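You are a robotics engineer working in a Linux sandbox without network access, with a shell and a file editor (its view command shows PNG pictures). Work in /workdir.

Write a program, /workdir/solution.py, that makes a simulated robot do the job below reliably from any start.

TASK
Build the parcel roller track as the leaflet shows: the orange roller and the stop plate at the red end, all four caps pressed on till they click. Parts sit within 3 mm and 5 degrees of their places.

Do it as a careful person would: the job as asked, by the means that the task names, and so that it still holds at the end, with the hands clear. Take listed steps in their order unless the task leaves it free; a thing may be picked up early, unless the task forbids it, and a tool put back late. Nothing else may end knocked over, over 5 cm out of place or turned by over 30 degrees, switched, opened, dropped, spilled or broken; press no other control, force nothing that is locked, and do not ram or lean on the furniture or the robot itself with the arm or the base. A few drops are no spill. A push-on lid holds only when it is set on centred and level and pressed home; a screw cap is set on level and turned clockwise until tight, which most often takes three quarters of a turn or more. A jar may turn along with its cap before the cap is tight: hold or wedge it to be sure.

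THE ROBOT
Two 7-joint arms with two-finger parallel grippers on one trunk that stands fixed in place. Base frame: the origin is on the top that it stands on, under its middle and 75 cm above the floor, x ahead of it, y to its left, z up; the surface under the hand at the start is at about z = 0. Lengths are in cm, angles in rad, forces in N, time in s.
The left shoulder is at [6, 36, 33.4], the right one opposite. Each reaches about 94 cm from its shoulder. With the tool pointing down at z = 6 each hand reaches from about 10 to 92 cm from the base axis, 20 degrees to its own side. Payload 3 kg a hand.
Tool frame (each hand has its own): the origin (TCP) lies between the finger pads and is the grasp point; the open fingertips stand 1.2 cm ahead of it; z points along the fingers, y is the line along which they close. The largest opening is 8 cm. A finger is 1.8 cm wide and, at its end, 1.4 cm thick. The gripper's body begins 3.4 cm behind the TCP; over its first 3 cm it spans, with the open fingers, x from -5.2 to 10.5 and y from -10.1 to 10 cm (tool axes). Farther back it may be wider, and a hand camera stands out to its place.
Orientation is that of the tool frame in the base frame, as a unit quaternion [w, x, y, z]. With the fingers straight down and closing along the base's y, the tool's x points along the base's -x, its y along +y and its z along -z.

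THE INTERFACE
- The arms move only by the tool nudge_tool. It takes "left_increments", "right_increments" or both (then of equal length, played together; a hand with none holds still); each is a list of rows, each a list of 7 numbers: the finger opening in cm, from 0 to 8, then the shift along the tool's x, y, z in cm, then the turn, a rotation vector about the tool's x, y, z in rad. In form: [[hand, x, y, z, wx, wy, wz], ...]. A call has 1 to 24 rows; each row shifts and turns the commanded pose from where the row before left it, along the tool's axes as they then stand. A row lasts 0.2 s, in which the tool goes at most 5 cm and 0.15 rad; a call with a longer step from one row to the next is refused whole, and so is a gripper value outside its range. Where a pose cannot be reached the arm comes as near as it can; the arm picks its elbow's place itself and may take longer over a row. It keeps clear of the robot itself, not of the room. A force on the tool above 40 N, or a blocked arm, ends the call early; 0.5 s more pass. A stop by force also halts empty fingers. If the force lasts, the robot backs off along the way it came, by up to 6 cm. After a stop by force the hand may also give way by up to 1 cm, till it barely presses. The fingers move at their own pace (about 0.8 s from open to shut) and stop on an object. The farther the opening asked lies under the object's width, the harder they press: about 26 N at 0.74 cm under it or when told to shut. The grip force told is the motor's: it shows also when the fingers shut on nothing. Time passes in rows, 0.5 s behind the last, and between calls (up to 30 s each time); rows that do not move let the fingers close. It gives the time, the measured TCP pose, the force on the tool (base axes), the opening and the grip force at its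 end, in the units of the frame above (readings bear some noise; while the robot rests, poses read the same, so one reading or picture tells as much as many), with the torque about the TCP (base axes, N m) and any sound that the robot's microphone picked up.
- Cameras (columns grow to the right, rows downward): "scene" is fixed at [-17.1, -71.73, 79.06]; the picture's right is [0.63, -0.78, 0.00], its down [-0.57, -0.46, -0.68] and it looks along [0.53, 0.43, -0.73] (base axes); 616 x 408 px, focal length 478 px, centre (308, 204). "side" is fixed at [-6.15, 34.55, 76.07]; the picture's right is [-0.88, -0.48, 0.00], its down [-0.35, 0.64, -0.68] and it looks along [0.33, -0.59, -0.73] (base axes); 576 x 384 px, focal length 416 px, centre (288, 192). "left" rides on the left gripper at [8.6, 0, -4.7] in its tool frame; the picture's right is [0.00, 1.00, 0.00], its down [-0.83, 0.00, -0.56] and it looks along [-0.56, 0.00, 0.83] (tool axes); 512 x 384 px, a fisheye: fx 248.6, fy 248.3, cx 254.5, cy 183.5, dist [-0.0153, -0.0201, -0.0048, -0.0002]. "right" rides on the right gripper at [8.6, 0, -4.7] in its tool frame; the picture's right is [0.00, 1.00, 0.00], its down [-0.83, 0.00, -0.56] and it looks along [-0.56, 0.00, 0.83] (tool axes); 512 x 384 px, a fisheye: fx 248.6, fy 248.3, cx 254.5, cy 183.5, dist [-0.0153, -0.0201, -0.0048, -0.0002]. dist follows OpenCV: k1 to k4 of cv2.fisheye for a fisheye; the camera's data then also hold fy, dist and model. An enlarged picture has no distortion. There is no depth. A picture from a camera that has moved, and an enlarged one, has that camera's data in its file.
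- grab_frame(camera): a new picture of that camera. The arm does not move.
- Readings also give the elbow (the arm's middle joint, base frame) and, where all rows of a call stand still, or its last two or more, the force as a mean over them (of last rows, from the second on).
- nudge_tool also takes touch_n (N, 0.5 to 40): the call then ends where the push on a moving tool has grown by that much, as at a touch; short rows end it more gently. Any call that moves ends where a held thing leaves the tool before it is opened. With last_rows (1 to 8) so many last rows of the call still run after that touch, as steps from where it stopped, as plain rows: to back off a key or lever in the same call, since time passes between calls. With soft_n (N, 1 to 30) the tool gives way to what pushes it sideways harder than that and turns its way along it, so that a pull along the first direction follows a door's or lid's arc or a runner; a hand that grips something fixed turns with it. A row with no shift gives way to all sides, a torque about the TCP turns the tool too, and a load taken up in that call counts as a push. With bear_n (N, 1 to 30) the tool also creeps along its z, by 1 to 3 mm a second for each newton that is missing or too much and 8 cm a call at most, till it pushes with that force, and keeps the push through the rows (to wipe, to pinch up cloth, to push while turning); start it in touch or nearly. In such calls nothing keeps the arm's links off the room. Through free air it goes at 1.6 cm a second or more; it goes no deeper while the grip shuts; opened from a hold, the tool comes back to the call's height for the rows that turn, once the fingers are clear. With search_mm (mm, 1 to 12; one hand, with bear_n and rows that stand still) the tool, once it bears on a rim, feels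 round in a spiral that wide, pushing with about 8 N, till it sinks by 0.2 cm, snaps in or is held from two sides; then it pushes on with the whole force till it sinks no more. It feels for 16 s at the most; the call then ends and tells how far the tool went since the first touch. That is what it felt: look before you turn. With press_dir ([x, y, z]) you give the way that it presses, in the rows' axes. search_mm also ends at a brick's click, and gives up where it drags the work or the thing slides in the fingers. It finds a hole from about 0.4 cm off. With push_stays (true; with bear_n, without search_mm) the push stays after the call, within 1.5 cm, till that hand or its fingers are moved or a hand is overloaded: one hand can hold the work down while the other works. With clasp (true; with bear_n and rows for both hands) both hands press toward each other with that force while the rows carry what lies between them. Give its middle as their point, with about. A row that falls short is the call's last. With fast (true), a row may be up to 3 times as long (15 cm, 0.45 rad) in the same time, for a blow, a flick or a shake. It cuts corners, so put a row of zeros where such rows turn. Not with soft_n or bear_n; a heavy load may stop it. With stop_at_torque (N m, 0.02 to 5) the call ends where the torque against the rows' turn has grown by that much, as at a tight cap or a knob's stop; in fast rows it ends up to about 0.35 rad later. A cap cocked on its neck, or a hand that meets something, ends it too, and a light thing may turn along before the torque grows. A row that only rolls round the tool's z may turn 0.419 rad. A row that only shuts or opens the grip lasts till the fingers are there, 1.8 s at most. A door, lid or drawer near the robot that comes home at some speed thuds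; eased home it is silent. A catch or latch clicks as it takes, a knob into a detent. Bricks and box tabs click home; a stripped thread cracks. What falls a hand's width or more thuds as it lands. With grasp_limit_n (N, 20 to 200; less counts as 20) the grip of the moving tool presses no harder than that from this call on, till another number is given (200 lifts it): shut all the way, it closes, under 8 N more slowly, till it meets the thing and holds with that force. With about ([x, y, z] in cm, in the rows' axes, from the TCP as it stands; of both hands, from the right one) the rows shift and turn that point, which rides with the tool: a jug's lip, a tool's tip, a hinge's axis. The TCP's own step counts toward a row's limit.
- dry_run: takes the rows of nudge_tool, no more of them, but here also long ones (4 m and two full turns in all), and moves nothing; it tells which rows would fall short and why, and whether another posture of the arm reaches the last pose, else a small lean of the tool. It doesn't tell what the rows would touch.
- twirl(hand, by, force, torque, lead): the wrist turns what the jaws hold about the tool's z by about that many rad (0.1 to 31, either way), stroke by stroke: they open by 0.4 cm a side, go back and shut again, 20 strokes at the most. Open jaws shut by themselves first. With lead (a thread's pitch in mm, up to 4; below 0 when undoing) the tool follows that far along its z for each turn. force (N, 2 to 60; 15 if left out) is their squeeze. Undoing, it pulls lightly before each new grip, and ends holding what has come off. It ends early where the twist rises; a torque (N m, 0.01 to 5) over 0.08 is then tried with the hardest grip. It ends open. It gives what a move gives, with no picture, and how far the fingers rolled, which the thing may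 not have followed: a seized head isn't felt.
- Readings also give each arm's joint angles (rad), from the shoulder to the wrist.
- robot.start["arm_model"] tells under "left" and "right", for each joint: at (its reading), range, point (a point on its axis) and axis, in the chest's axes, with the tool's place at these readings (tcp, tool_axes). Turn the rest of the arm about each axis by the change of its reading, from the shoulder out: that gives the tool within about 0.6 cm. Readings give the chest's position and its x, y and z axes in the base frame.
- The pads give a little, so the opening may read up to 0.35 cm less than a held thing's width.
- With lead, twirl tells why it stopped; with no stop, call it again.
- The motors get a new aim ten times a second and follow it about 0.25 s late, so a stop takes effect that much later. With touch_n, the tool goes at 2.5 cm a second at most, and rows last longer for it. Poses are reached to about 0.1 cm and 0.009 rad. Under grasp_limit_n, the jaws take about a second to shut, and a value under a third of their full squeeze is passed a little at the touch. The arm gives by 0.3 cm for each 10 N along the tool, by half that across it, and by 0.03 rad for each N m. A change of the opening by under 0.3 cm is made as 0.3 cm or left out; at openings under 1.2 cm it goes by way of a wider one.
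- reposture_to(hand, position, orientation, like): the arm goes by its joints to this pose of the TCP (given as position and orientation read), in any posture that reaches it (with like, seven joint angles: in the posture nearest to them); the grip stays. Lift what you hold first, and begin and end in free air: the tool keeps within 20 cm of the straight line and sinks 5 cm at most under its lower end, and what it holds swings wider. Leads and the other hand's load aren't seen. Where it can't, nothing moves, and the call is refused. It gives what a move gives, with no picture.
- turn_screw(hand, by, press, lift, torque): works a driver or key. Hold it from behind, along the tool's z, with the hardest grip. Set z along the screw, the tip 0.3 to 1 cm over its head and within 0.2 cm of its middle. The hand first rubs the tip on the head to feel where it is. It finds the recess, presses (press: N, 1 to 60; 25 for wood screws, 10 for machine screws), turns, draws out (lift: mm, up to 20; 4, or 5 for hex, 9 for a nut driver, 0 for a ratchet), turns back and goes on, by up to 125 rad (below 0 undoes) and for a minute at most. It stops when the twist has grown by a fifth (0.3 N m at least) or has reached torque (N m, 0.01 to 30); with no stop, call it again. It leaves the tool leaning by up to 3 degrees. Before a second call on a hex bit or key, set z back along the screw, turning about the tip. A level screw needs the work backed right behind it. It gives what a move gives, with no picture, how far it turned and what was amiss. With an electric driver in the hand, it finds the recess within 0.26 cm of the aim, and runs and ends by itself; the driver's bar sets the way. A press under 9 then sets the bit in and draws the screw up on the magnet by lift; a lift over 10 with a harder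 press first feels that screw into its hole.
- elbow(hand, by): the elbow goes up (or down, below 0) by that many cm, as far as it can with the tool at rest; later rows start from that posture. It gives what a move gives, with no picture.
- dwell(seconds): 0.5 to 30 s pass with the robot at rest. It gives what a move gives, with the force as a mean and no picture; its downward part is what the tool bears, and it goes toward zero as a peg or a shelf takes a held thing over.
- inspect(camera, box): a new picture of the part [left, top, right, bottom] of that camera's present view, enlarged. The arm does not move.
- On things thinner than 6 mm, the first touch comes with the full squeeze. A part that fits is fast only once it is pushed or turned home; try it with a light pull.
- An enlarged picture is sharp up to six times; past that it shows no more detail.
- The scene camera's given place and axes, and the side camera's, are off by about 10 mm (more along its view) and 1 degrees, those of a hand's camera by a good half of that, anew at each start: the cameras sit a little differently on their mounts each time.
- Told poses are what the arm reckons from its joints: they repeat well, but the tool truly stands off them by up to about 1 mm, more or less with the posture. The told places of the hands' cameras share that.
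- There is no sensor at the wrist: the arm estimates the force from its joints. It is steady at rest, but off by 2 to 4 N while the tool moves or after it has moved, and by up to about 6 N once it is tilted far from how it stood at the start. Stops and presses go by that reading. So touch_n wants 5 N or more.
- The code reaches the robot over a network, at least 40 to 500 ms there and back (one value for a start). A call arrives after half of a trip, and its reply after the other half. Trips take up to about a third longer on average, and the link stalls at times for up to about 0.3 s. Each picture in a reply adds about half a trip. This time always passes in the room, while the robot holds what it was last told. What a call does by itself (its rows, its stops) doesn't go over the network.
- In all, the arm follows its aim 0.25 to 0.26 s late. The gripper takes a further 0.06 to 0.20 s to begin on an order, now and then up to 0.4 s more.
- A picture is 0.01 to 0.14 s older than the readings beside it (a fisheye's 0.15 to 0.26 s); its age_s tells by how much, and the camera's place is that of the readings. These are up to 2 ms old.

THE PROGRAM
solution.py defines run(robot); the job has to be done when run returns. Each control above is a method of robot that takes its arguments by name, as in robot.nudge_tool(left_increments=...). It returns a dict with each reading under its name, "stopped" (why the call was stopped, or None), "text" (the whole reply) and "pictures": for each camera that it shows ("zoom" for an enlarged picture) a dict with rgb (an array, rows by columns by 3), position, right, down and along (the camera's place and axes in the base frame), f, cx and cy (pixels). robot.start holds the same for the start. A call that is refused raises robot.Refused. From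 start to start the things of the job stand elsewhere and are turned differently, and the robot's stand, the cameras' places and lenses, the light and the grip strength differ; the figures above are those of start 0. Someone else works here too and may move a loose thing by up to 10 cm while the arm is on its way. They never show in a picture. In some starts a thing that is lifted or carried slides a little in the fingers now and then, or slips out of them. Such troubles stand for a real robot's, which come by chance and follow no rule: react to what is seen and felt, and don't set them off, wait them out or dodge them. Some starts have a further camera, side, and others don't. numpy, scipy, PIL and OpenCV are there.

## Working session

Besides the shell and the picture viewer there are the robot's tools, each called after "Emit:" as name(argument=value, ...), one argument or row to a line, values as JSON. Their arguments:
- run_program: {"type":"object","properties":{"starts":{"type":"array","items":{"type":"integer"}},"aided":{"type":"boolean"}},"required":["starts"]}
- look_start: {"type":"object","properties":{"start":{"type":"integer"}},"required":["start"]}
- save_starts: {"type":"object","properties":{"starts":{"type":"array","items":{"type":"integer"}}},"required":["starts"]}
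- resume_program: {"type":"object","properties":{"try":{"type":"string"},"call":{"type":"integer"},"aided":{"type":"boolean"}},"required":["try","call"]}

Start 0 reads:
clock: 0.0
left_position: [48.51, 0.53, 27.35]
left_orientation: [0.0, 0.0, 1.0, 0.0]
left_contact_force: [0.0, 0.0, 0.0]
left_torque: [0.0, 0.0, 0.0]
left_opening: 8.01
left_grip_force: 0.0
left_joint angles: [0.609, 0.08, 0.087, 2.126, -0.009, 0.935, 0.702]
left_elbow: [14.42, 29.3, 64.19]
right_position: [36.91, -37.76, 31.4]
right_orientation: [-0.001, 0.0, 1.0, -0.001]
right_contact_force: [0.0, 0.0, 0.0]
right_torque: [0.0, 0.0, 0.0]
right_opening: 8.01
right_grip_force: 0.0
right_joint angles: [-0.038, -0.761, -0.016, 2.796, -0.016, 1.108, -0.044]
right_elbow: [-9.8, -35.49, 62.0]
chest position: [0.01, -0.0, 33.4]
chest axes: [[1.0, 0.0, 0.0], [0.0, 1.0, 0.0], [0.0, 0.0, 1.0]]
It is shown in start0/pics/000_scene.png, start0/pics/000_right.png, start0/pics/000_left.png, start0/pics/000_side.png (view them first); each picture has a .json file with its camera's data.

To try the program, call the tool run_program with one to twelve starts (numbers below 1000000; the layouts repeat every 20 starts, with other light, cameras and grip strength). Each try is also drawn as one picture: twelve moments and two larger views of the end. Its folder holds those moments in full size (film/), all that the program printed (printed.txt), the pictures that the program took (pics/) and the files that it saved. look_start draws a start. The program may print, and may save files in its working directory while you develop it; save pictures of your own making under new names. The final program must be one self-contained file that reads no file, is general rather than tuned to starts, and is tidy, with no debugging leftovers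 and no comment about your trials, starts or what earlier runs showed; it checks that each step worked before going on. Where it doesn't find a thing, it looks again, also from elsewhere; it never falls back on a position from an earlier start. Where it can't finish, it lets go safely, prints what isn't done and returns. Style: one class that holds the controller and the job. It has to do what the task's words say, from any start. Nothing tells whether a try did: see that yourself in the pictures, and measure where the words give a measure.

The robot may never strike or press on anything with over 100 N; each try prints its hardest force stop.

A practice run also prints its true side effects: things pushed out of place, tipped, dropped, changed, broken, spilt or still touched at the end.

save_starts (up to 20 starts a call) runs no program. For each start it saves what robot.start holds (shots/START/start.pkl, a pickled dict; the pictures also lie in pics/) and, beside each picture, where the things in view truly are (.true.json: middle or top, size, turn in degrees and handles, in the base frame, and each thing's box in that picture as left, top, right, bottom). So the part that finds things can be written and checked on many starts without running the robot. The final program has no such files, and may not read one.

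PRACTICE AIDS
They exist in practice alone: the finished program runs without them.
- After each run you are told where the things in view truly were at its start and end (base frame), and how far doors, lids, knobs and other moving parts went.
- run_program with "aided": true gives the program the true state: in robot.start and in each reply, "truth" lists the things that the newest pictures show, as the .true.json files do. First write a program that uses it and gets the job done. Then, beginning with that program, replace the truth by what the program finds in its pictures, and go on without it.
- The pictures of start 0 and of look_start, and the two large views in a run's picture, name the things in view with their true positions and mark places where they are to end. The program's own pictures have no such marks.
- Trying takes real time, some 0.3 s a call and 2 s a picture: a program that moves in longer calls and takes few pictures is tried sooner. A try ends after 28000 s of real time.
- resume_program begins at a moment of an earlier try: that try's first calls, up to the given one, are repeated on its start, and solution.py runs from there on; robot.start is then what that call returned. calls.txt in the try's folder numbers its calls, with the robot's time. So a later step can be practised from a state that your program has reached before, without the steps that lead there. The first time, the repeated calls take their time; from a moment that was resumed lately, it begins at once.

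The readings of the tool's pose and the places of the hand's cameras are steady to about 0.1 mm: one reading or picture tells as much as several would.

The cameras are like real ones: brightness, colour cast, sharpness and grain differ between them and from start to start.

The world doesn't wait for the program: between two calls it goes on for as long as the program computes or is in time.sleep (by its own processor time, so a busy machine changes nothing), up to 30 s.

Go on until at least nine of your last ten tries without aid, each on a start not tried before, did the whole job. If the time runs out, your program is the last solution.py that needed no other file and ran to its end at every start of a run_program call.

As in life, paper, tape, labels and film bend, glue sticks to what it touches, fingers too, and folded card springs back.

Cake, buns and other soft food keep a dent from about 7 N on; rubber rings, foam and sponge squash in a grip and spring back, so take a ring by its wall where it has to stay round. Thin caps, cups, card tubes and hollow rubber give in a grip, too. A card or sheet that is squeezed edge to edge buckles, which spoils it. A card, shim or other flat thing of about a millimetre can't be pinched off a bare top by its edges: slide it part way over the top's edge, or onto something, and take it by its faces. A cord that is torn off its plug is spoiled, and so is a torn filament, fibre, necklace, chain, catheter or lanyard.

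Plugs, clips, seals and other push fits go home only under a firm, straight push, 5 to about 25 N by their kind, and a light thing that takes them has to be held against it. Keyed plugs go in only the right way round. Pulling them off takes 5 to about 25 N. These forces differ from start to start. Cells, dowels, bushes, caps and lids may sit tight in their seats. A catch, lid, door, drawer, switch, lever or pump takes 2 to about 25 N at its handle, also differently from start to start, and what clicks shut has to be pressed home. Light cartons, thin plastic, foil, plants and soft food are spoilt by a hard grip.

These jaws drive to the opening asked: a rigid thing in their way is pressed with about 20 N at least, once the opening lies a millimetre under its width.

```bash
cd /workdir && ls -laR . | head -50 && cat start0/pics/*.json
```

```text
.:
total 16
drwxr-xr-x  4 agent agent 4096 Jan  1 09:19 .
drwxr-xr-x 22 root  root  4096 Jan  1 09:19 ..
drwxr-xr-x  2 agent agent 4096 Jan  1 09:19 pics
drwxr-xr-x  3 agent agent 4096 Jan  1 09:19 start0

./pics:
total 8
drwxr-xr-x 2 agent agent 4096 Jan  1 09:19 .
drwxr-xr-x 4 agent agent 4096 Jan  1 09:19 ..

./start0:
total 12
drwxr-xr-x 3 agent agent 4096 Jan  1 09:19 .
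drwxr-xr-x 4 agent agent 4096 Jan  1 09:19 ..
drwxr-xr-x 2 agent agent 4096 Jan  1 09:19 pics

./start0/pics:
total 1364
drwxr-xr-x 2 agent agent   4096 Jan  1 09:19 .
drwxr-xr-x 3 agent agent   4096 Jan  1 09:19 ..
-rw-r--r-- 1 agent agent    270 Jan  1  1970 000_left.json
-rw-r--r-- 1 agent agent 306510 Jan  1  1970 000_left.png
-rw-r--r-- 1 agent agent    274 Jan  1  1970 000_right.json
-rw-r--r-- 1 agent agent 312708 Jan  1  1970 000_right.png
-rw-r--r-- 1 agent agent    193 Jan  1  1970 000_scene.json
-rw-r--r-- 1 agent agent 404746 Jan  1  1970 000_scene.png
-rw-r--r-- 1 agent agent    196 Jan  1  1970 000_side.json
-rw-r--r-- 1 agent agent 341118 Jan  1  1970 000_side.png
{"position": [39.86, 0.54, 32.13], "right": [-0.0006, 1.0, 0.0006], "down": [0.8276, 0.0002, 0.5614], "along": [0.5614, 0.0008, -0.8276], "f": 248.6, "cx": 254.5, "cy": 183.5, "fy": 248.3, "dist": [-0.0153, -0.0201, -0.0048, -0.0002], "model": "fisheye", "age_s": 0.172}{"position": [28.33, -37.87, 36.17], "right": [-0.0007, 1.0, -0.0018], "down": [0.8281, 0.0015, 0.5605], "along": [0.5605, -0.0011, -0.8281], "f": 248.6, "cx": 254.5, "cy": 183.5, "fy": 248.3, "dist": [-0.0153, -0.0201, -0.0048, -0.0002], "model": "fisheye", "age_s": 0.162}{"position": [-17.1, -71.73, 79.06], "right": [0.6309, -0.7759, 0.0], "down": [-0.57, -0.4635, -0.6784], "along": [0.5264, 0.428, -0.7347], "f": 478.0, "cx": 308.0, "cy": 204.0, "age_s": 0.066}{"position": [-6.15, 34.55, 76.07], "right": [-0.8764, -0.4816, 0.0], "down": [-0.3538, 0.6438, -0.6785], "along": [0.3268, -0.5946, -0.7346], "f": 416.4, "cx": 288.0, "cy": 192.0, "age_s": 0.067}
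```

View /workdir/start0/pics/000_scene.png

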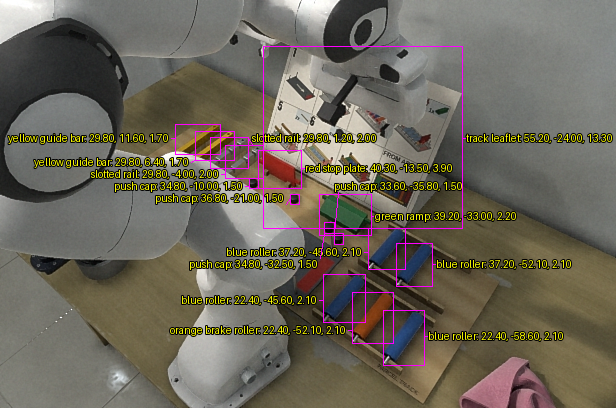

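View /workdir/start0/pics/000_right.png

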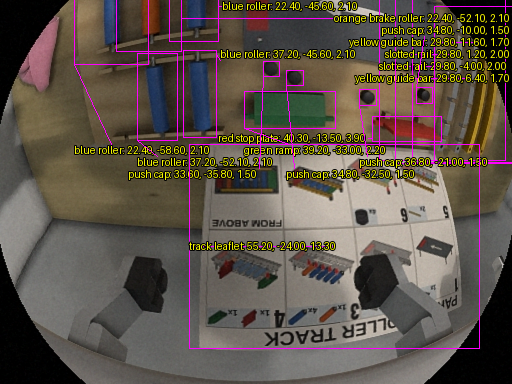

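View /workdir/start0/pics/000_left.png

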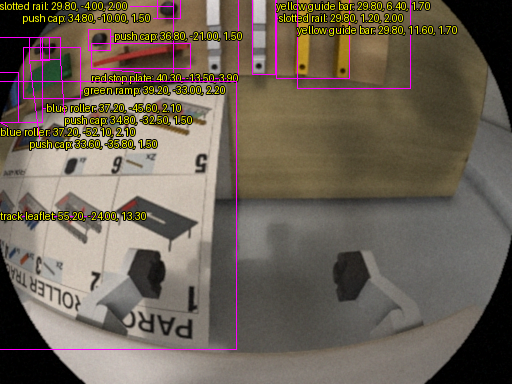

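View /workdir/start0/pics/000_side.png

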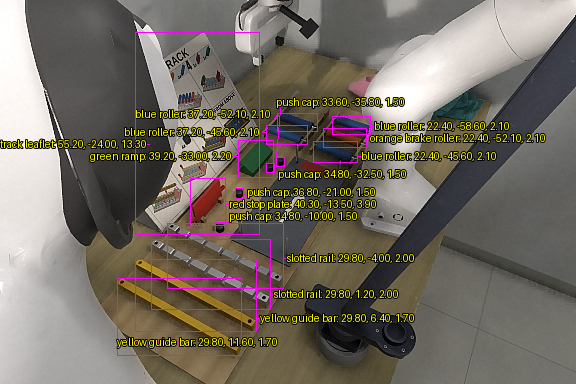

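Emit:
save_starts(
  starts=[0,1,2,3,4,5,6,7,8,9,10,11,12,13,14,15,16,17,18,19],
)

```text
shots/0: start.pkl, pics/000_scene.true.json, pics/000_right.true.json, pics/000_left.true.json, pics/000_side.true.json
shots/1: start.pkl, pics/000_scene.true.json, pics/000_right.true.json, pics/000_left.true.json, pics/000_side.true.json
shots/2: start.pkl, pics/000_scene.true.json, pics/000_right.true.json, pics/000_left.true.json, pics/000_side.true.json
shots/3: start.pkl, pics/000_scene.true.json, pics/000_right.true.json, pics/000_left.true.json, pics/000_side.true.json
shots/4: start.pkl, pics/000_scene.true.json, pics/000_right.true.json, pics/000_left.true.json, pics/000_side.true.json
shots/5: start.pkl, pics/000_scene.true.json, pics/000_right.true.json, pics/000_left.true.json, pics/000_side.true.json
shots/6: start.pkl, pics/000_scene.true.json, pics/000_right.true.json, pics/000_left.true.json, pics/000_side.true.json
shots/7: start.pkl, pics/000_scene.true.json, pics/000_right.true.json, pics/000_left.true.json, pics/000_side.true.json
shots/8: start.pkl, pics/000_scene.true.json, pics/000_right.true.json, pics/000_left.true.json, pics/000_side.true.json
shots/9: start.pkl, pics/000_scene.true.json, pics/000_right.true.json, pics/000_left.true.json, pics/000_side.true.json
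shots/10: start.pkl, pics/000_scene.true.json, pics/000_right.true.json, pics/000_left.true.json, pics/000_side.true.json
shots/11: start.pkl, pics/000_scene.true.json, pics/000_right.true.json, pics/000_left.true.json, pics/000_side.true.json
shots/12: start.pkl, pics/000_scene.true.json, pics/000_right.true.json, pics/000_left.true.json, pics/000_side.true.json
shots/13: start.pkl, pics/000_scene.true.json, pics/000_right.true.json, pics/000_left.true.json, pics/000_side.true.json
shots/14: start.pkl, pics/000_scene.true.json, pics/000_right.true.json, pics/000_left.true.json, pics/000_side.true.json
shots/15: start.pkl, pics/000_scene.true.json, pics/000_right.true.json, pics/000_left.true.json, pics/000_side.true.json
shots/16: start.pkl, pics/000_scene.true.json, pics/000_right.true.json, pics/000_left.true.json, pics/000_side.true.json
shots/17: start.pkl, pics/000_scene.true.json, pics/000_right.true.json, pics/000_left.true.json, pics/000_side.true.json
shots/18: start.pkl, pics/000_scene.true.json, pics/000_right.true.json, pics/000_left.true.json, pics/000_side.true.json
shots/19: start.pkl, pics/000_scene.true.json, pics/000_right.true.json, pics/000_left.true.json, pics/000_side.true.json
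```

```bash
cd /workdir && nproc && free -g && python3 -c "import sys,cv2,scipy,numpy;print(sys.version,cv2.__version__,scipy.__version__,numpy.__version__)"; pip list 2>/dev/null | head -50
```

```text
2
               total        used        free      shared  buff/cache   available
Mem:               3           0           3           0           0           3
Swap:              0           0           0
3.13.15 (main, Aug  5 2026, 12:25:43) [GCC 15.3.0] 4.12.0 1.16.1 2.3.5
```

```bash
cd /workdir && ls -R shots/0 && cat shots/0/pics/000_scene.true.json; echo; python3 -c "
import pickle
s=pickle.load(open('shots/0/start.pkl','rb'))
for k,v in s.items():
    if k=='pictures':
        for c,p in v.items(): print(c,{a:(b if a!='rgb' else b.shape) for a,b in p.items()})
    else: print(k,':',v)
"
```

```text
shots/0:
pics
start.pkl

shots/0/pics:
000_left.json
000_left.png
000_left.true.json
000_right.json
000_right.png
000_right.true.json
000_scene.json
000_scene.png
000_scene.true.json
000_side.json
000_side.png
000_side.true.json
{"time_s": 0.0, "things": [{"name": "slotted rail", "centre": [29.8, -4.0, 2.0], "size": [28.6, 1.4, 2.8], "yaw": 0.0, "tilt": 0, "foot_top_z": [0.6, 3.4], "box": [225, 145, 263, 178]}, {"name": "yellow guide bar", "centre": [29.8, 6.4, 1.7], "size": [28.6, 1.4, 2.2], "yaw": 0.0, "tilt": 0, "foot_top_z": [0.6, 2.8], "box": [195, 131, 234, 160]}, {"name": "slotted rail", "centre": [29.8, 1.2, 2.0], "size": [28.6, 1.4, 2.8], "yaw": 0.0, "tilt": 0, "foot_top_z": [0.6, 3.4], "box": [210, 137, 248, 168]}, {"name": "yellow guide bar", "centre": [29.8, 11.6, 1.7], "size": [28.6, 1.4, 2.2], "yaw": 0.0, "tilt": 0, "foot_top_z": [0.6, 2.8], "box": [175, 124, 220, 154]}, {"name": "blue roller", "centre": [22.4, -45.6, 2.1], "size": [2.5, 2.5, 12.8],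 "yaw": -90.0, "tilt": 90, "foot_top_z": [0.6, 3.6], "box": [323, 274, 365, 322]}, {"name": "blue roller", "centre": [22.4, -58.6, 2.1], "size": [2.5, 2.5, 12.8], "yaw": -90.0, "tilt": 90, "foot_top_z": [0.6, 3.6], "box": [383, 310, 424, 365]}, {"name": "blue roller", "centre": [37.2, -45.6, 2.1], "size": [2.5, 2.5, 12.8], "yaw": -90.0, "tilt": 90, "foot_top_z": [0.6, 3.6], "box": [368, 228, 405, 269]}, {"name": "blue roller", "centre": [37.2, -52.1, 2.1], "size": [2.5, 2.5, 12.8], "yaw": -90.0, "tilt": 90, "foot_top_z": [0.6, 3.6], "box": [396, 243, 432, 286]}, {"name": "orange brake roller", "centre": [22.4, -52.1, 2.1], "size": [2.5, 2.5, 12.8], "yaw": -90.0, "tilt": 90, "foot_top_z": [0.6, 3.6], "box": [352, 292, 393, 343]}, {"name": "red stop plate", "centre": [40.3, -13.5, 3.9], "size": [0.6, 12.8, 6.2], "yaw": 0.0, "tilt": 0, "foot_top_z": [0.8, 7.0], "box": [258, 150, 301, 188]}, {"name": "green ramp", "centre": [39.2, -33.0, 2.2], "size": [4.2, 12.8, 3.1], "yaw": 0.0, "tilt": 0, "foot_top_z": [0.6, 3.7], "box": [319, 194, 371, 235]}, {"name": "push cap", "centre": [34.8, -10.0, 1.5], "size": [2.0, 2.0, 1.7], "yaw": -90.0, "tilt": 0, "foot_top_z": [0.6, 2.3], "box": [249, 178, 258, 188]}, {"name": "push cap", "centre": [36.8, -21.0, 1.5], "size": [2.0, 2.0, 1.7], "yaw": 55.0, "tilt": 0, "foot_top_z": [0.6, 2.3], "box": [290, 194, 299, 204]}, {"name": "push cap", "centre": [34.8, -32.5, 1.5], "size": [2.0, 2.0, 1.7], "yaw": -90.0, "tilt": 0, "foot_top_z": [0.6, 2.3], "box": [324, 222, 334, 233]}, {"name": "push cap", "centre": [33.6, -35.8, 1.5], "size": [2.0, 2.0, 1.7], "yaw": 94.0, "tilt": 0, "foot_top_z": [0.6, 2.3], "box": [334, 233, 343, 244]}, {"name": "track leaflet", "centre": [55.2, -24.0, 13.3], "size": [42.0, 19.3, 26.5], "yaw": -90.0, "tilt": 0, "foot_top_z":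 [0.0, 26.5], "box": [263, 46, 462, 228]}]}
stopped : None
text : clock: 0.0
left_position: [48.51, 0.53, 27.35]
left_orientation: [0.0, 0.0, 1.0, 0.0]
left_contact_force: [0.0, 0.0, 0.0]
left_torque: [0.0, 0.0, 0.0]
left_opening: 8.01
left_grip_force: 0.0
left_joint angles: [0.609, 0.08, 0.087, 2.126, -0.009, 0.935, 0.702]
left_elbow: [14.42, 29.3, 64.19]
right_position: [36.91, -37.76, 31.4]
right_orientation: [-0.001, 0.0, 1.0, -0.001]
right_contact_force: [0.0, 0.0, 0.0]
right_torque: [0.0, 0.0, 0.0]
right_opening: 8.01
right_grip_force: 0.0
right_joint angles: [-0.038, -0.761, -0.016, 2.796, -0.016, 1.108, -0.044]
right_elbow: [-9.8, -35.49, 62.0]
chest position: [0.01, -0.0, 33.4]
chest axes: [[1.0, 0.0, 0.0], [0.0, 1.0, 0.0], [0.0, 0.0, 1.0]]
clock : 0.0
left_position : [48.51, 0.53, 27.35]
left_orientation : [0.0, 0.0, 1.0, 0.0]
left_contact_force : [0.0, 0.0, 0.0]
left_torque : [0.0, 0.0, 0.0]
left_opening : 8.01
left_grip_force : 0.0
left_joint angles : [0.609, 0.08, 0.087, 2.126, -0.009, 0.935, 0.702]
left_elbow : [14.42, 29.3, 64.19]
right_position : [36.91, -37.76, 31.4]
right_orientation : [-0.001, 0.0, 1.0, -0.001]
right_contact_force : [0.0, 0.0, 0.0]
right_torque : [0.0, 0.0, 0.0]
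right_opening : 8.01
right_grip_force : 0.0
right_joint angles : [-0.038, -0.761, -0.016, 2.796, -0.016, 1.108, -0.044]
right_elbow : [-9.8, -35.49, 62.0]
chest position : [0.01, -0.0, 33.4]
chest axes : [[1.0, 0.0, 0.0], [0.0, 1.0, 0.0], [0.0, 0.0, 1.0]]
scene {'position': array([-17.1 , -71.73,  79.06]), 'right': array([ 0.6309, -0.7759,  0.    ]), 'down': array([-0.57  , -0.4635, -0.6784]), 'along': array([ 0.5264,  0.428 , -0.7347]), 'f': 478.0, 'cx': 308.0, 'cy': 204.0, 'age_s': 0.066, 'rgb': (408, 616, 3)}
right {'position': array([ 28.33, -37.87,  36.17]), 'right': array([-7.0e-04,  1.0e+00, -1.8e-03]), 'down': array([0.8281, 0.0015, 0.5605]), 'along': array([ 0.5605, -0.0011, -0.8281]), 'f': 248.6, 'cx': 254.5, 'cy': 183.5, 'fy': 248.3, 'dist': array([-0.0153, -0.0201, -0.0048, -0.0002]), 'model': 'fisheye', 'age_s': 0.162, 'rgb': (384, 512, 3)}
left {'position': array([39.86,  0.54, 32.13]), 'right': array([-6.e-04,  1.e+00,  6.e-04]), 'down': array([8.276e-01, 2.000e-04, 5.614e-01]), 'along': array([ 5.614e-01,  8.000e-04, -8.276e-01]), 'f': 248.6, 'cx': 254.5, 'cy': 183.5, 'fy': 248.3, 'dist': array([-0.0153, -0.0201, -0.0048, -0.0002]), 'model': 'fisheye', 'age_s': 0.172, 'rgb': (384, 512, 3)}
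side {'position': array([-6.15, 34.55, 76.07]), 'right': array([-0.8764, -0.4816,  0.    ]), 'down': array([-0.3538,  0.6438, -0.6785]), 'along': array([ 0.3268, -0.5946, -0.7346]), 'f': 416.4, 'cx': 288.0, 'cy': 192.0, 'age_s': 0.067, 'rgb': (384, 576, 3)}
arm_model : {'left': {'at': [0.60929, 0.08116, 0.08744, 2.12581, -0.0089, 0.93532, 0.7018], 'range': [[-2.86234, 2.86234], [-1.72788, 1.72788], [-2.86234, 2.86234], [0.10472, 3.03687], [-2.86234, 2.86234], [-0.57596, 3.12414], [-3.64774, 2.07694]], 'point': [[6.0, 36.0, 0.0], [6.0, 36.0, 0.0], [8.1, 34.53, 31.5], [14.4, 29.26, 30.83], [41.79, 6.2, 14.67], [41.79, 6.2, 14.67], [48.5, 0.52, 3.96]], 'axis': [[0.0, 0.0, -1.0], [0.5723, 0.82, 0.0], [-0.0664, 0.0464, -0.9967], [0.6416, 0.767, -0.0071], [-0.6144, 0.5194, 0.5939], [0.6456, 0.7637, 0.0], [0.0003, -0.0003, 1.0]], 'slides': [False, False, False, False, False, False, False], 'tcp': [48.5, 0.53, -6.04], 'tool_axes': [[-1.0, -0.0001, 0.0003], [-0.0001, 1.0, 0.0003], [-0.0003, 0.0003, -1.0]]}, 'right': {'at': [-0.0391, -0.76131, -0.01641, 2.79689, -0.01501, 1.10776, -0.04433], 'range': [[-2.86234, 2.86234], [-1.72788, 1.72788], [-2.86234, 2.86234], [0.10472, 3.03687], [-2.86234, 2.86234], [-0.57596, 3.12414], [-3.64774, 2.07694]], 'point': [[6.0, -36.0, 0.0], [6.0, -36.0, 0.0], [-15.78, -35.15, 22.88], [-9.82, -35.52, 28.57], [28.16, -37.34, 18.73], [28.16, -37.34, 18.73], [36.93, -37.75, 8.02]], 'axis': [[0.0, 0.0, 1.0], [0.039, 0.9992, 0.0], [-0.6894, 0.0269, 0.7239], [0.0509, 0.9986, 0.0113], [0.893, -0.0404, -0.4482], [0.0442, 0.999, -0.0021], [-0.0018, -0.0021, -1.0]], 'slides': [False, False, False, False, False, False, False], 'tcp': [36.91, -37.77, -1.98], 'tool_axes': [[-1.0, -0.0001, 0.0018], [-0.0001, 1.0, -0.0021], [-0.0018, -0.0021, -1.0]]}}
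```

```bash
cd /workdir && mkdir -p v && python3 -c "
from PIL import Image
import os
def mont(files,out,cols,sc=1):
    ims=[Image.open(f).convert('RGB') for f in files]
    w=max(i.width for i in ims);h=max(i.height for i in ims)
    M=Image.new('RGB',(w*cols,h*((len(ims)+cols-1)//cols)))
    for k,i in enumerate(ims): M.paste(i,((k%cols)*w,(k//cols)*h))
    M=M.resize((int(M.width*sc),int(M.height*sc)),Image.LANCZOS);M.save(out)
mont(['shots/0/pics/000_%s.png'%c for c in ['scene','side','right','left']],'v/a.png',2,1.5)
mont(['shots/%d/pics/000_scene.png'%i for i in range(1,10)],'v/b.png',3)
"
python3 -c "
import json,glob,pickle
for i in range(20):
    T={}
    for f in glob.glob('/workdir/shots/%d/pics/*.true.json'%i):
        for t in json.load(open(f))['things']:
            T[(t['name'],tuple(t['centre']))]=t
    s=pickle.load(open('/workdir/shots/%d/start.pkl'%i,'rb'))
    print('==',i,s['left_position'],s['right_position'],s['chest position'],list(s['pictures']))
    if i<6:
      for k in sorted(T): t=T[k];print('   ',t['name'],t['centre'],t['size'],t['yaw'],t['tilt'])
"

```

```text
== 0 [48.51, 0.53, 27.35] [36.91, -37.76, 31.4] [0.01, -0.0, 33.4] ['scene', 'right', 'left', 'side']
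    blue roller [22.4, -58.6, 2.1] [2.5, 2.5, 12.8] -90.0 90
    blue roller [22.4, -45.6, 2.1] [2.5, 2.5, 12.8] -90.0 90
    blue roller [37.2, -52.1, 2.1] [2.5, 2.5, 12.8] -90.0 90
    blue roller [37.2, -45.6, 2.1] [2.5, 2.5, 12.8] -90.0 90
    green ramp [39.2, -33.0, 2.2] [4.2, 12.8, 3.1] 0.0 0
    orange brake roller [22.4, -52.1, 2.1] [2.5, 2.5, 12.8] -90.0 90
    push cap [33.6, -35.8, 1.5] [2.0, 2.0, 1.7] 94.0 0
    push cap [34.8, -32.5, 1.5] [2.0, 2.0, 1.7] -90.0 0
    push cap [34.8, -10.0, 1.5] [2.0, 2.0, 1.7] -90.0 0
    push cap [36.8, -21.0, 1.5] [2.0, 2.0, 1.7] 55.0 0
    red stop plate [40.3, -13.5, 3.9] [0.6, 12.8, 6.2] 0.0 0
    slotted rail [29.8, -4.0, 2.0] [28.6, 1.4, 2.8] 0.0 0
    slotted rail [29.8, 1.2, 2.0] [28.6, 1.4, 2.8] 0.0 0
    track leaflet [55.2, -24.0, 13.3] [42.0, 19.3, 26.5] -90.0 0
    yellow guide bar [29.8, 6.4, 1.7] [28.6, 1.4, 2.2] 0.0 0
    yellow guide bar [29.8, 11.6, 1.7] [28.6, 1.4, 2.2] 0.0 0
== 1 [48.51, -1.76, 31.62] [32.61, -42.0, 31.65] [0.02, -0.0, 33.4] ['scene', 'right', 'left', 'side']
    blue roller [22.4, -58.6, 2.1] [2.5, 2.5, 12.8] -90.0 90
    blue roller [22.4, -45.6, 2.1] [2.5, 2.5, 12.8] -90.0 90
    blue roller [37.2, -52.1, 2.1] [2.5, 2.5, 12.8] -90.0 90
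    blue roller [37.2, -45.6, 2.1] [2.5, 2.5, 12.8] -90.0 90
    green ramp [39.2, -33.0, 2.2] [4.2, 12.8, 3.1] 0.0 0
    orange brake roller [22.4, -52.1, 2.1] [2.5, 2.5, 12.8] -90.0 90
    push cap [34.4, -7.0, 1.5] [2.0, 2.0, 1.7] -178.0 0
    push cap [34.8, -38.0, 1.5] [2.0, 2.0, 1.7] -90.0 0
    push cap [34.8, -32.5, 1.5] [2.0, 2.0, 1.7] -90.0 0
    push cap [36.8, -18.1, 1.5] [2.0, 2.0, 1.7] 14.0 0
    red stop plate [40.3, -13.5, 3.9] [0.6, 12.8, 6.2] 0.0 0
    slotted rail [29.8, -4.0, 2.0] [28.6, 1.4, 2.8] 0.0 0
    slotted rail [29.8, 1.2, 2.0] [28.6, 1.4, 2.8] 0.0 0
    track leaflet [55.2, -24.0, 13.3] [42.0, 19.3, 26.5] -90.0 0
    yellow guide bar [29.8, 6.4, 1.7] [28.6, 1.4, 2.2] 0.0 0
    yellow guide bar [36.4, 11.9, 1.7] [28.6, 1.4, 2.2] 1.0 0
== 2 [52.82, -2.57, 31.49] [49.98, -44.9, 25.44] [0.0, 0.01, 33.39] ['scene', 'right', 'left', 'side']
    blue roller [22.4, -58.6, 2.1] [2.5, 2.5, 12.8] -90.0 90
    blue roller [22.4, -45.6, 2.1] [2.5, 2.5, 12.8] -90.0 90
    blue roller [37.2, -52.1, 2.1] [2.5, 2.5, 12.8] -90.0 90
    blue roller [37.2, -45.6, 2.1] [2.5, 2.5, 12.8] -90.0 90
    green ramp [39.2, -33.0, 2.2] [4.2, 12.8, 3.1] 0.0 0
    orange brake roller [22.4, -52.1, 2.1] [2.5, 2.5, 12.8] -90.0 90
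    push cap [34.1, -29.8, 1.5] [2.0, 2.0, 1.7] 69.0 0
    push cap [34.8, -38.0, 1.5] [2.0, 2.0, 1.7] -90.0 0
    push cap [36.7, -8.8, 1.5] [2.0, 2.0, 1.7] 163.0 0
    push cap [36.8, -15.5, 1.5] [2.0, 2.0, 1.7] 1.0 0
    red stop plate [40.3, -13.5, 3.9] [0.6, 12.8, 6.2] 0.0 0
    slotted rail [29.8, -4.0, 2.0] [28.6, 1.4, 2.8] 0.0 0
    slotted rail [29.8, 1.2, 2.0] [28.6, 1.4, 2.8] 0.0 0
    track leaflet [55.2, -24.0, 13.3] [42.0, 19.3, 26.5] -90.0 0
    yellow guide bar [29.8, 6.4, 1.7] [28.6, 1.4, 2.2] 0.0 0
    yellow guide bar [29.8, 11.6, 1.7] [28.6, 1.4, 2.2] 0.0 0
== 3 [48.53, 0.8, 29.17] [44.94, -49.91, 26.61] [0.01, -0.0, 33.39] ['scene', 'right', 'left', 'side']
    blue roller [22.4, -58.6, 2.1] [2.5, 2.5, 12.8] -90.0 90
    blue roller [22.4, -45.6, 2.1] [2.5, 2.5, 12.8] -90.0 90
    blue roller [37.2, -52.1, 2.1] [2.5, 2.5, 12.8] -90.0 90
    blue roller [37.2, -45.6, 2.1] [2.5, 2.5, 12.8] -90.0 90
    green ramp [39.2, -33.0, 2.2] [4.2, 12.8, 3.1] 0.0 0
    orange brake roller [22.4, -52.1, 2.1] [2.5, 2.5, 12.8] -90.0 90
    push cap [33.8, -41.0, 1.5] [2.0, 2.0, 1.7] -150.0 0
    push cap [33.8, -8.0, 1.5] [2.0, 2.0, 1.7] 114.0 0
    push cap [34.8, -32.5, 1.5] [2.0, 2.0, 1.7] -90.0 0
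    push cap [34.8, -15.5, 1.5] [2.0, 2.0, 1.7] -90.0 0
    red stop plate [40.3, -13.5, 3.9] [0.6, 12.8, 6.2] 0.0 0
    slotted rail [29.8, -4.0, 2.0] [28.6, 1.4, 2.8] 0.0 0
    slotted rail [29.8, 1.2, 2.0] [28.6, 1.4, 2.8] 0.0 0
    track leaflet [55.2, -24.0, 13.3] [42.0, 19.3, 26.5] -90.0 0
    yellow guide bar [29.8, 6.4, 1.7] [28.6, 1.4, 2.2] 0.0 0
    yellow guide bar [38.1, 13.0, 1.7] [28.6, 1.4, 2.2] 5.0 0
== 4 [48.51, 1.36, 33.36] [41.43, -49.02, 34.26] [-0.01, -0.01, 33.4] ['scene', 'right', 'left', 'side']
    blue roller [22.4, -58.6, 2.1] [2.5, 2.5, 12.8] -90.0 90
    blue roller [22.4, -45.6, 2.1] [2.5, 2.5, 12.8] -90.0 90
    blue roller [37.2, -52.1, 2.1] [2.5, 2.5, 12.8] -90.0 90
    blue roller [37.2, -45.6, 2.1] [2.5, 2.5, 12.8] -90.0 90
    green ramp [39.2, -33.0, 2.2] [4.2, 12.8, 3.1] 0.0 0
    orange brake roller [22.4, -52.1, 2.1] [2.5, 2.5, 12.8] -90.0 90
    push cap [34.8, -38.0, 1.5] [2.0, 2.0, 1.7] -90.0 0
    push cap [34.8, -32.5, 1.5] [2.0, 2.0, 1.7] -90.0 0
    push cap [36.9, -18.0, 1.5] [2.0, 2.0, 1.7] 5.0 0
    push cap [37.1, -12.0, 1.5] [2.0, 2.0, 1.7] 76.0 0
    red stop plate [40.3, -13.5, 3.9] [0.6, 12.8, 6.2] 0.0 0
    slotted rail [25.3, -4.9, 2.0] [28.6, 1.4, 2.8] 179.0 0
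    slotted rail [29.8, 1.2, 2.0] [28.6, 1.4, 2.8] 0.0 0
    track leaflet [55.2, -24.0, 13.3] [42.0, 19.3, 26.5] -90.0 0
    yellow guide bar [29.8, 6.4, 1.7] [28.6, 1.4, 2.2] 0.0 0
    yellow guide bar [29.8, 11.6, 1.7] [28.6, 1.4, 2.2] 0.0 0
== 5 [48.47, -1.12, 25.96] [40.13, -52.65, 24.85] [-0.01, 0.01, 33.4] ['scene', 'right', 'left', 'side']
    blue roller [22.4, -58.6, 2.1] [2.5, 2.5, 12.8] -90.0 90
    blue roller [22.4, -45.6, 2.1] [2.5, 2.5, 12.8] -90.0 90
    blue roller [37.2, -52.1, 2.1] [2.5, 2.5, 12.8] -90.0 90
    blue roller [37.2, -45.6, 2.1] [2.5, 2.5, 12.8] -90.0 90
    green ramp [39.2, -33.0, 2.2] [4.2, 12.8, 3.1] 0.0 0
    orange brake roller [22.4, -52.1, 2.1] [2.5, 2.5, 12.8] -90.0 90
    push cap [34.8, -38.0, 1.5] [2.0, 2.0, 1.7] -90.0 0
    push cap [34.8, -32.5, 1.5] [2.0, 2.0, 1.7] -90.0 0
    push cap [34.9, -8.0, 1.5] [2.0, 2.0, 1.7] -111.0 0
    push cap [35.8, -22.2, 1.5] [2.0, 2.0, 1.7] -65.0 0
    red stop plate [40.3, -13.5, 3.9] [0.6, 12.8, 6.2] 0.0 0
    slotted rail [29.8, -4.0, 2.0] [28.6, 1.4, 2.8] 0.0 0
    slotted rail [29.8, 1.2, 2.0] [28.6, 1.4, 2.8] 0.0 0
    track leaflet [55.2, -24.0, 13.3] [42.0, 19.3, 26.5] -90.0 0
    yellow guide bar [29.8, 6.4, 1.7] [28.6, 1.4, 2.2] 0.0 0
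    yellow guide bar [39.8, 13.2, 1.7] [28.6, 1.4, 2.2] 165.0 0
== 6 [48.49, -1.31, 28.79] [35.58, -41.33, 27.02] [0.01, -0.0, 33.41] ['scene', 'right', 'left', 'side']
== 7 [55.57, -6.74, 29.1] [36.4, -48.73, 33.14] [-0.01, 0.01, 33.4] ['scene', 'right', 'left', 'side']
== 8 [48.48, 1.97, 26.85] [43.65, -47.14, 29.56] [-0.01, 0.01, 33.38] ['scene', 'right', 'left', 'side']
== 9 [56.17, -2.24, 31.61] [30.8, -42.47, 35.25] [0.01, -0.0, 33.39] ['scene', 'right', 'left', 'side']
== 10 [54.87, 3.29, 31.8] [41.22, -52.99, 27.37] [0.01, -0.01, 33.41] ['scene', 'right', 'left', 'side']
== 11 [59.93, 4.27, 26.25] [46.82, -41.19, 29.9] [0.0, -0.02, 33.4] ['scene', 'right', 'left', 'side']
== 12 [58.17, -7.09, 30.23] [41.16, -54.08, 34.76] [-0.0, -0.0, 33.43] ['scene', 'right', 'left', 'side']
== 13 [51.71, 2.04, 29.91] [49.51, -45.52, 27.03] [-0.01, 0.01, 33.38] ['scene', 'right', 'left', 'side']
== 14 [48.48, 1.71, 34.5] [50.54, -44.28, 25.06] [0.01, -0.0, 33.39] ['scene', 'right', 'left', 'side']
== 15 [48.56, -0.07, 33.94] [43.48, -51.2, 32.97] [-0.01, 0.0, 33.39] ['scene', 'right', 'left', 'side']
== 16 [51.83, -3.16, 27.55] [42.67, -49.04, 27.79] [0.0, -0.0, 33.4] ['scene', 'right', 'left', 'side']
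== 17 [55.68, -5.77, 27.17] [34.76, -44.33, 33.88] [-0.01, -0.0, 33.42] ['scene', 'right', 'left', 'side']
== 18 [54.67, -4.85, 34.86] [39.66, -46.68, 32.09] [-0.01, 0.01, 33.4] ['scene', 'right', 'left', 'side']
== 19 [48.48, -2.12, 30.31] [47.11, -47.9, 30.48] [0.01, -0.0, 33.4] ['scene', 'right', 'left', 'side']
```

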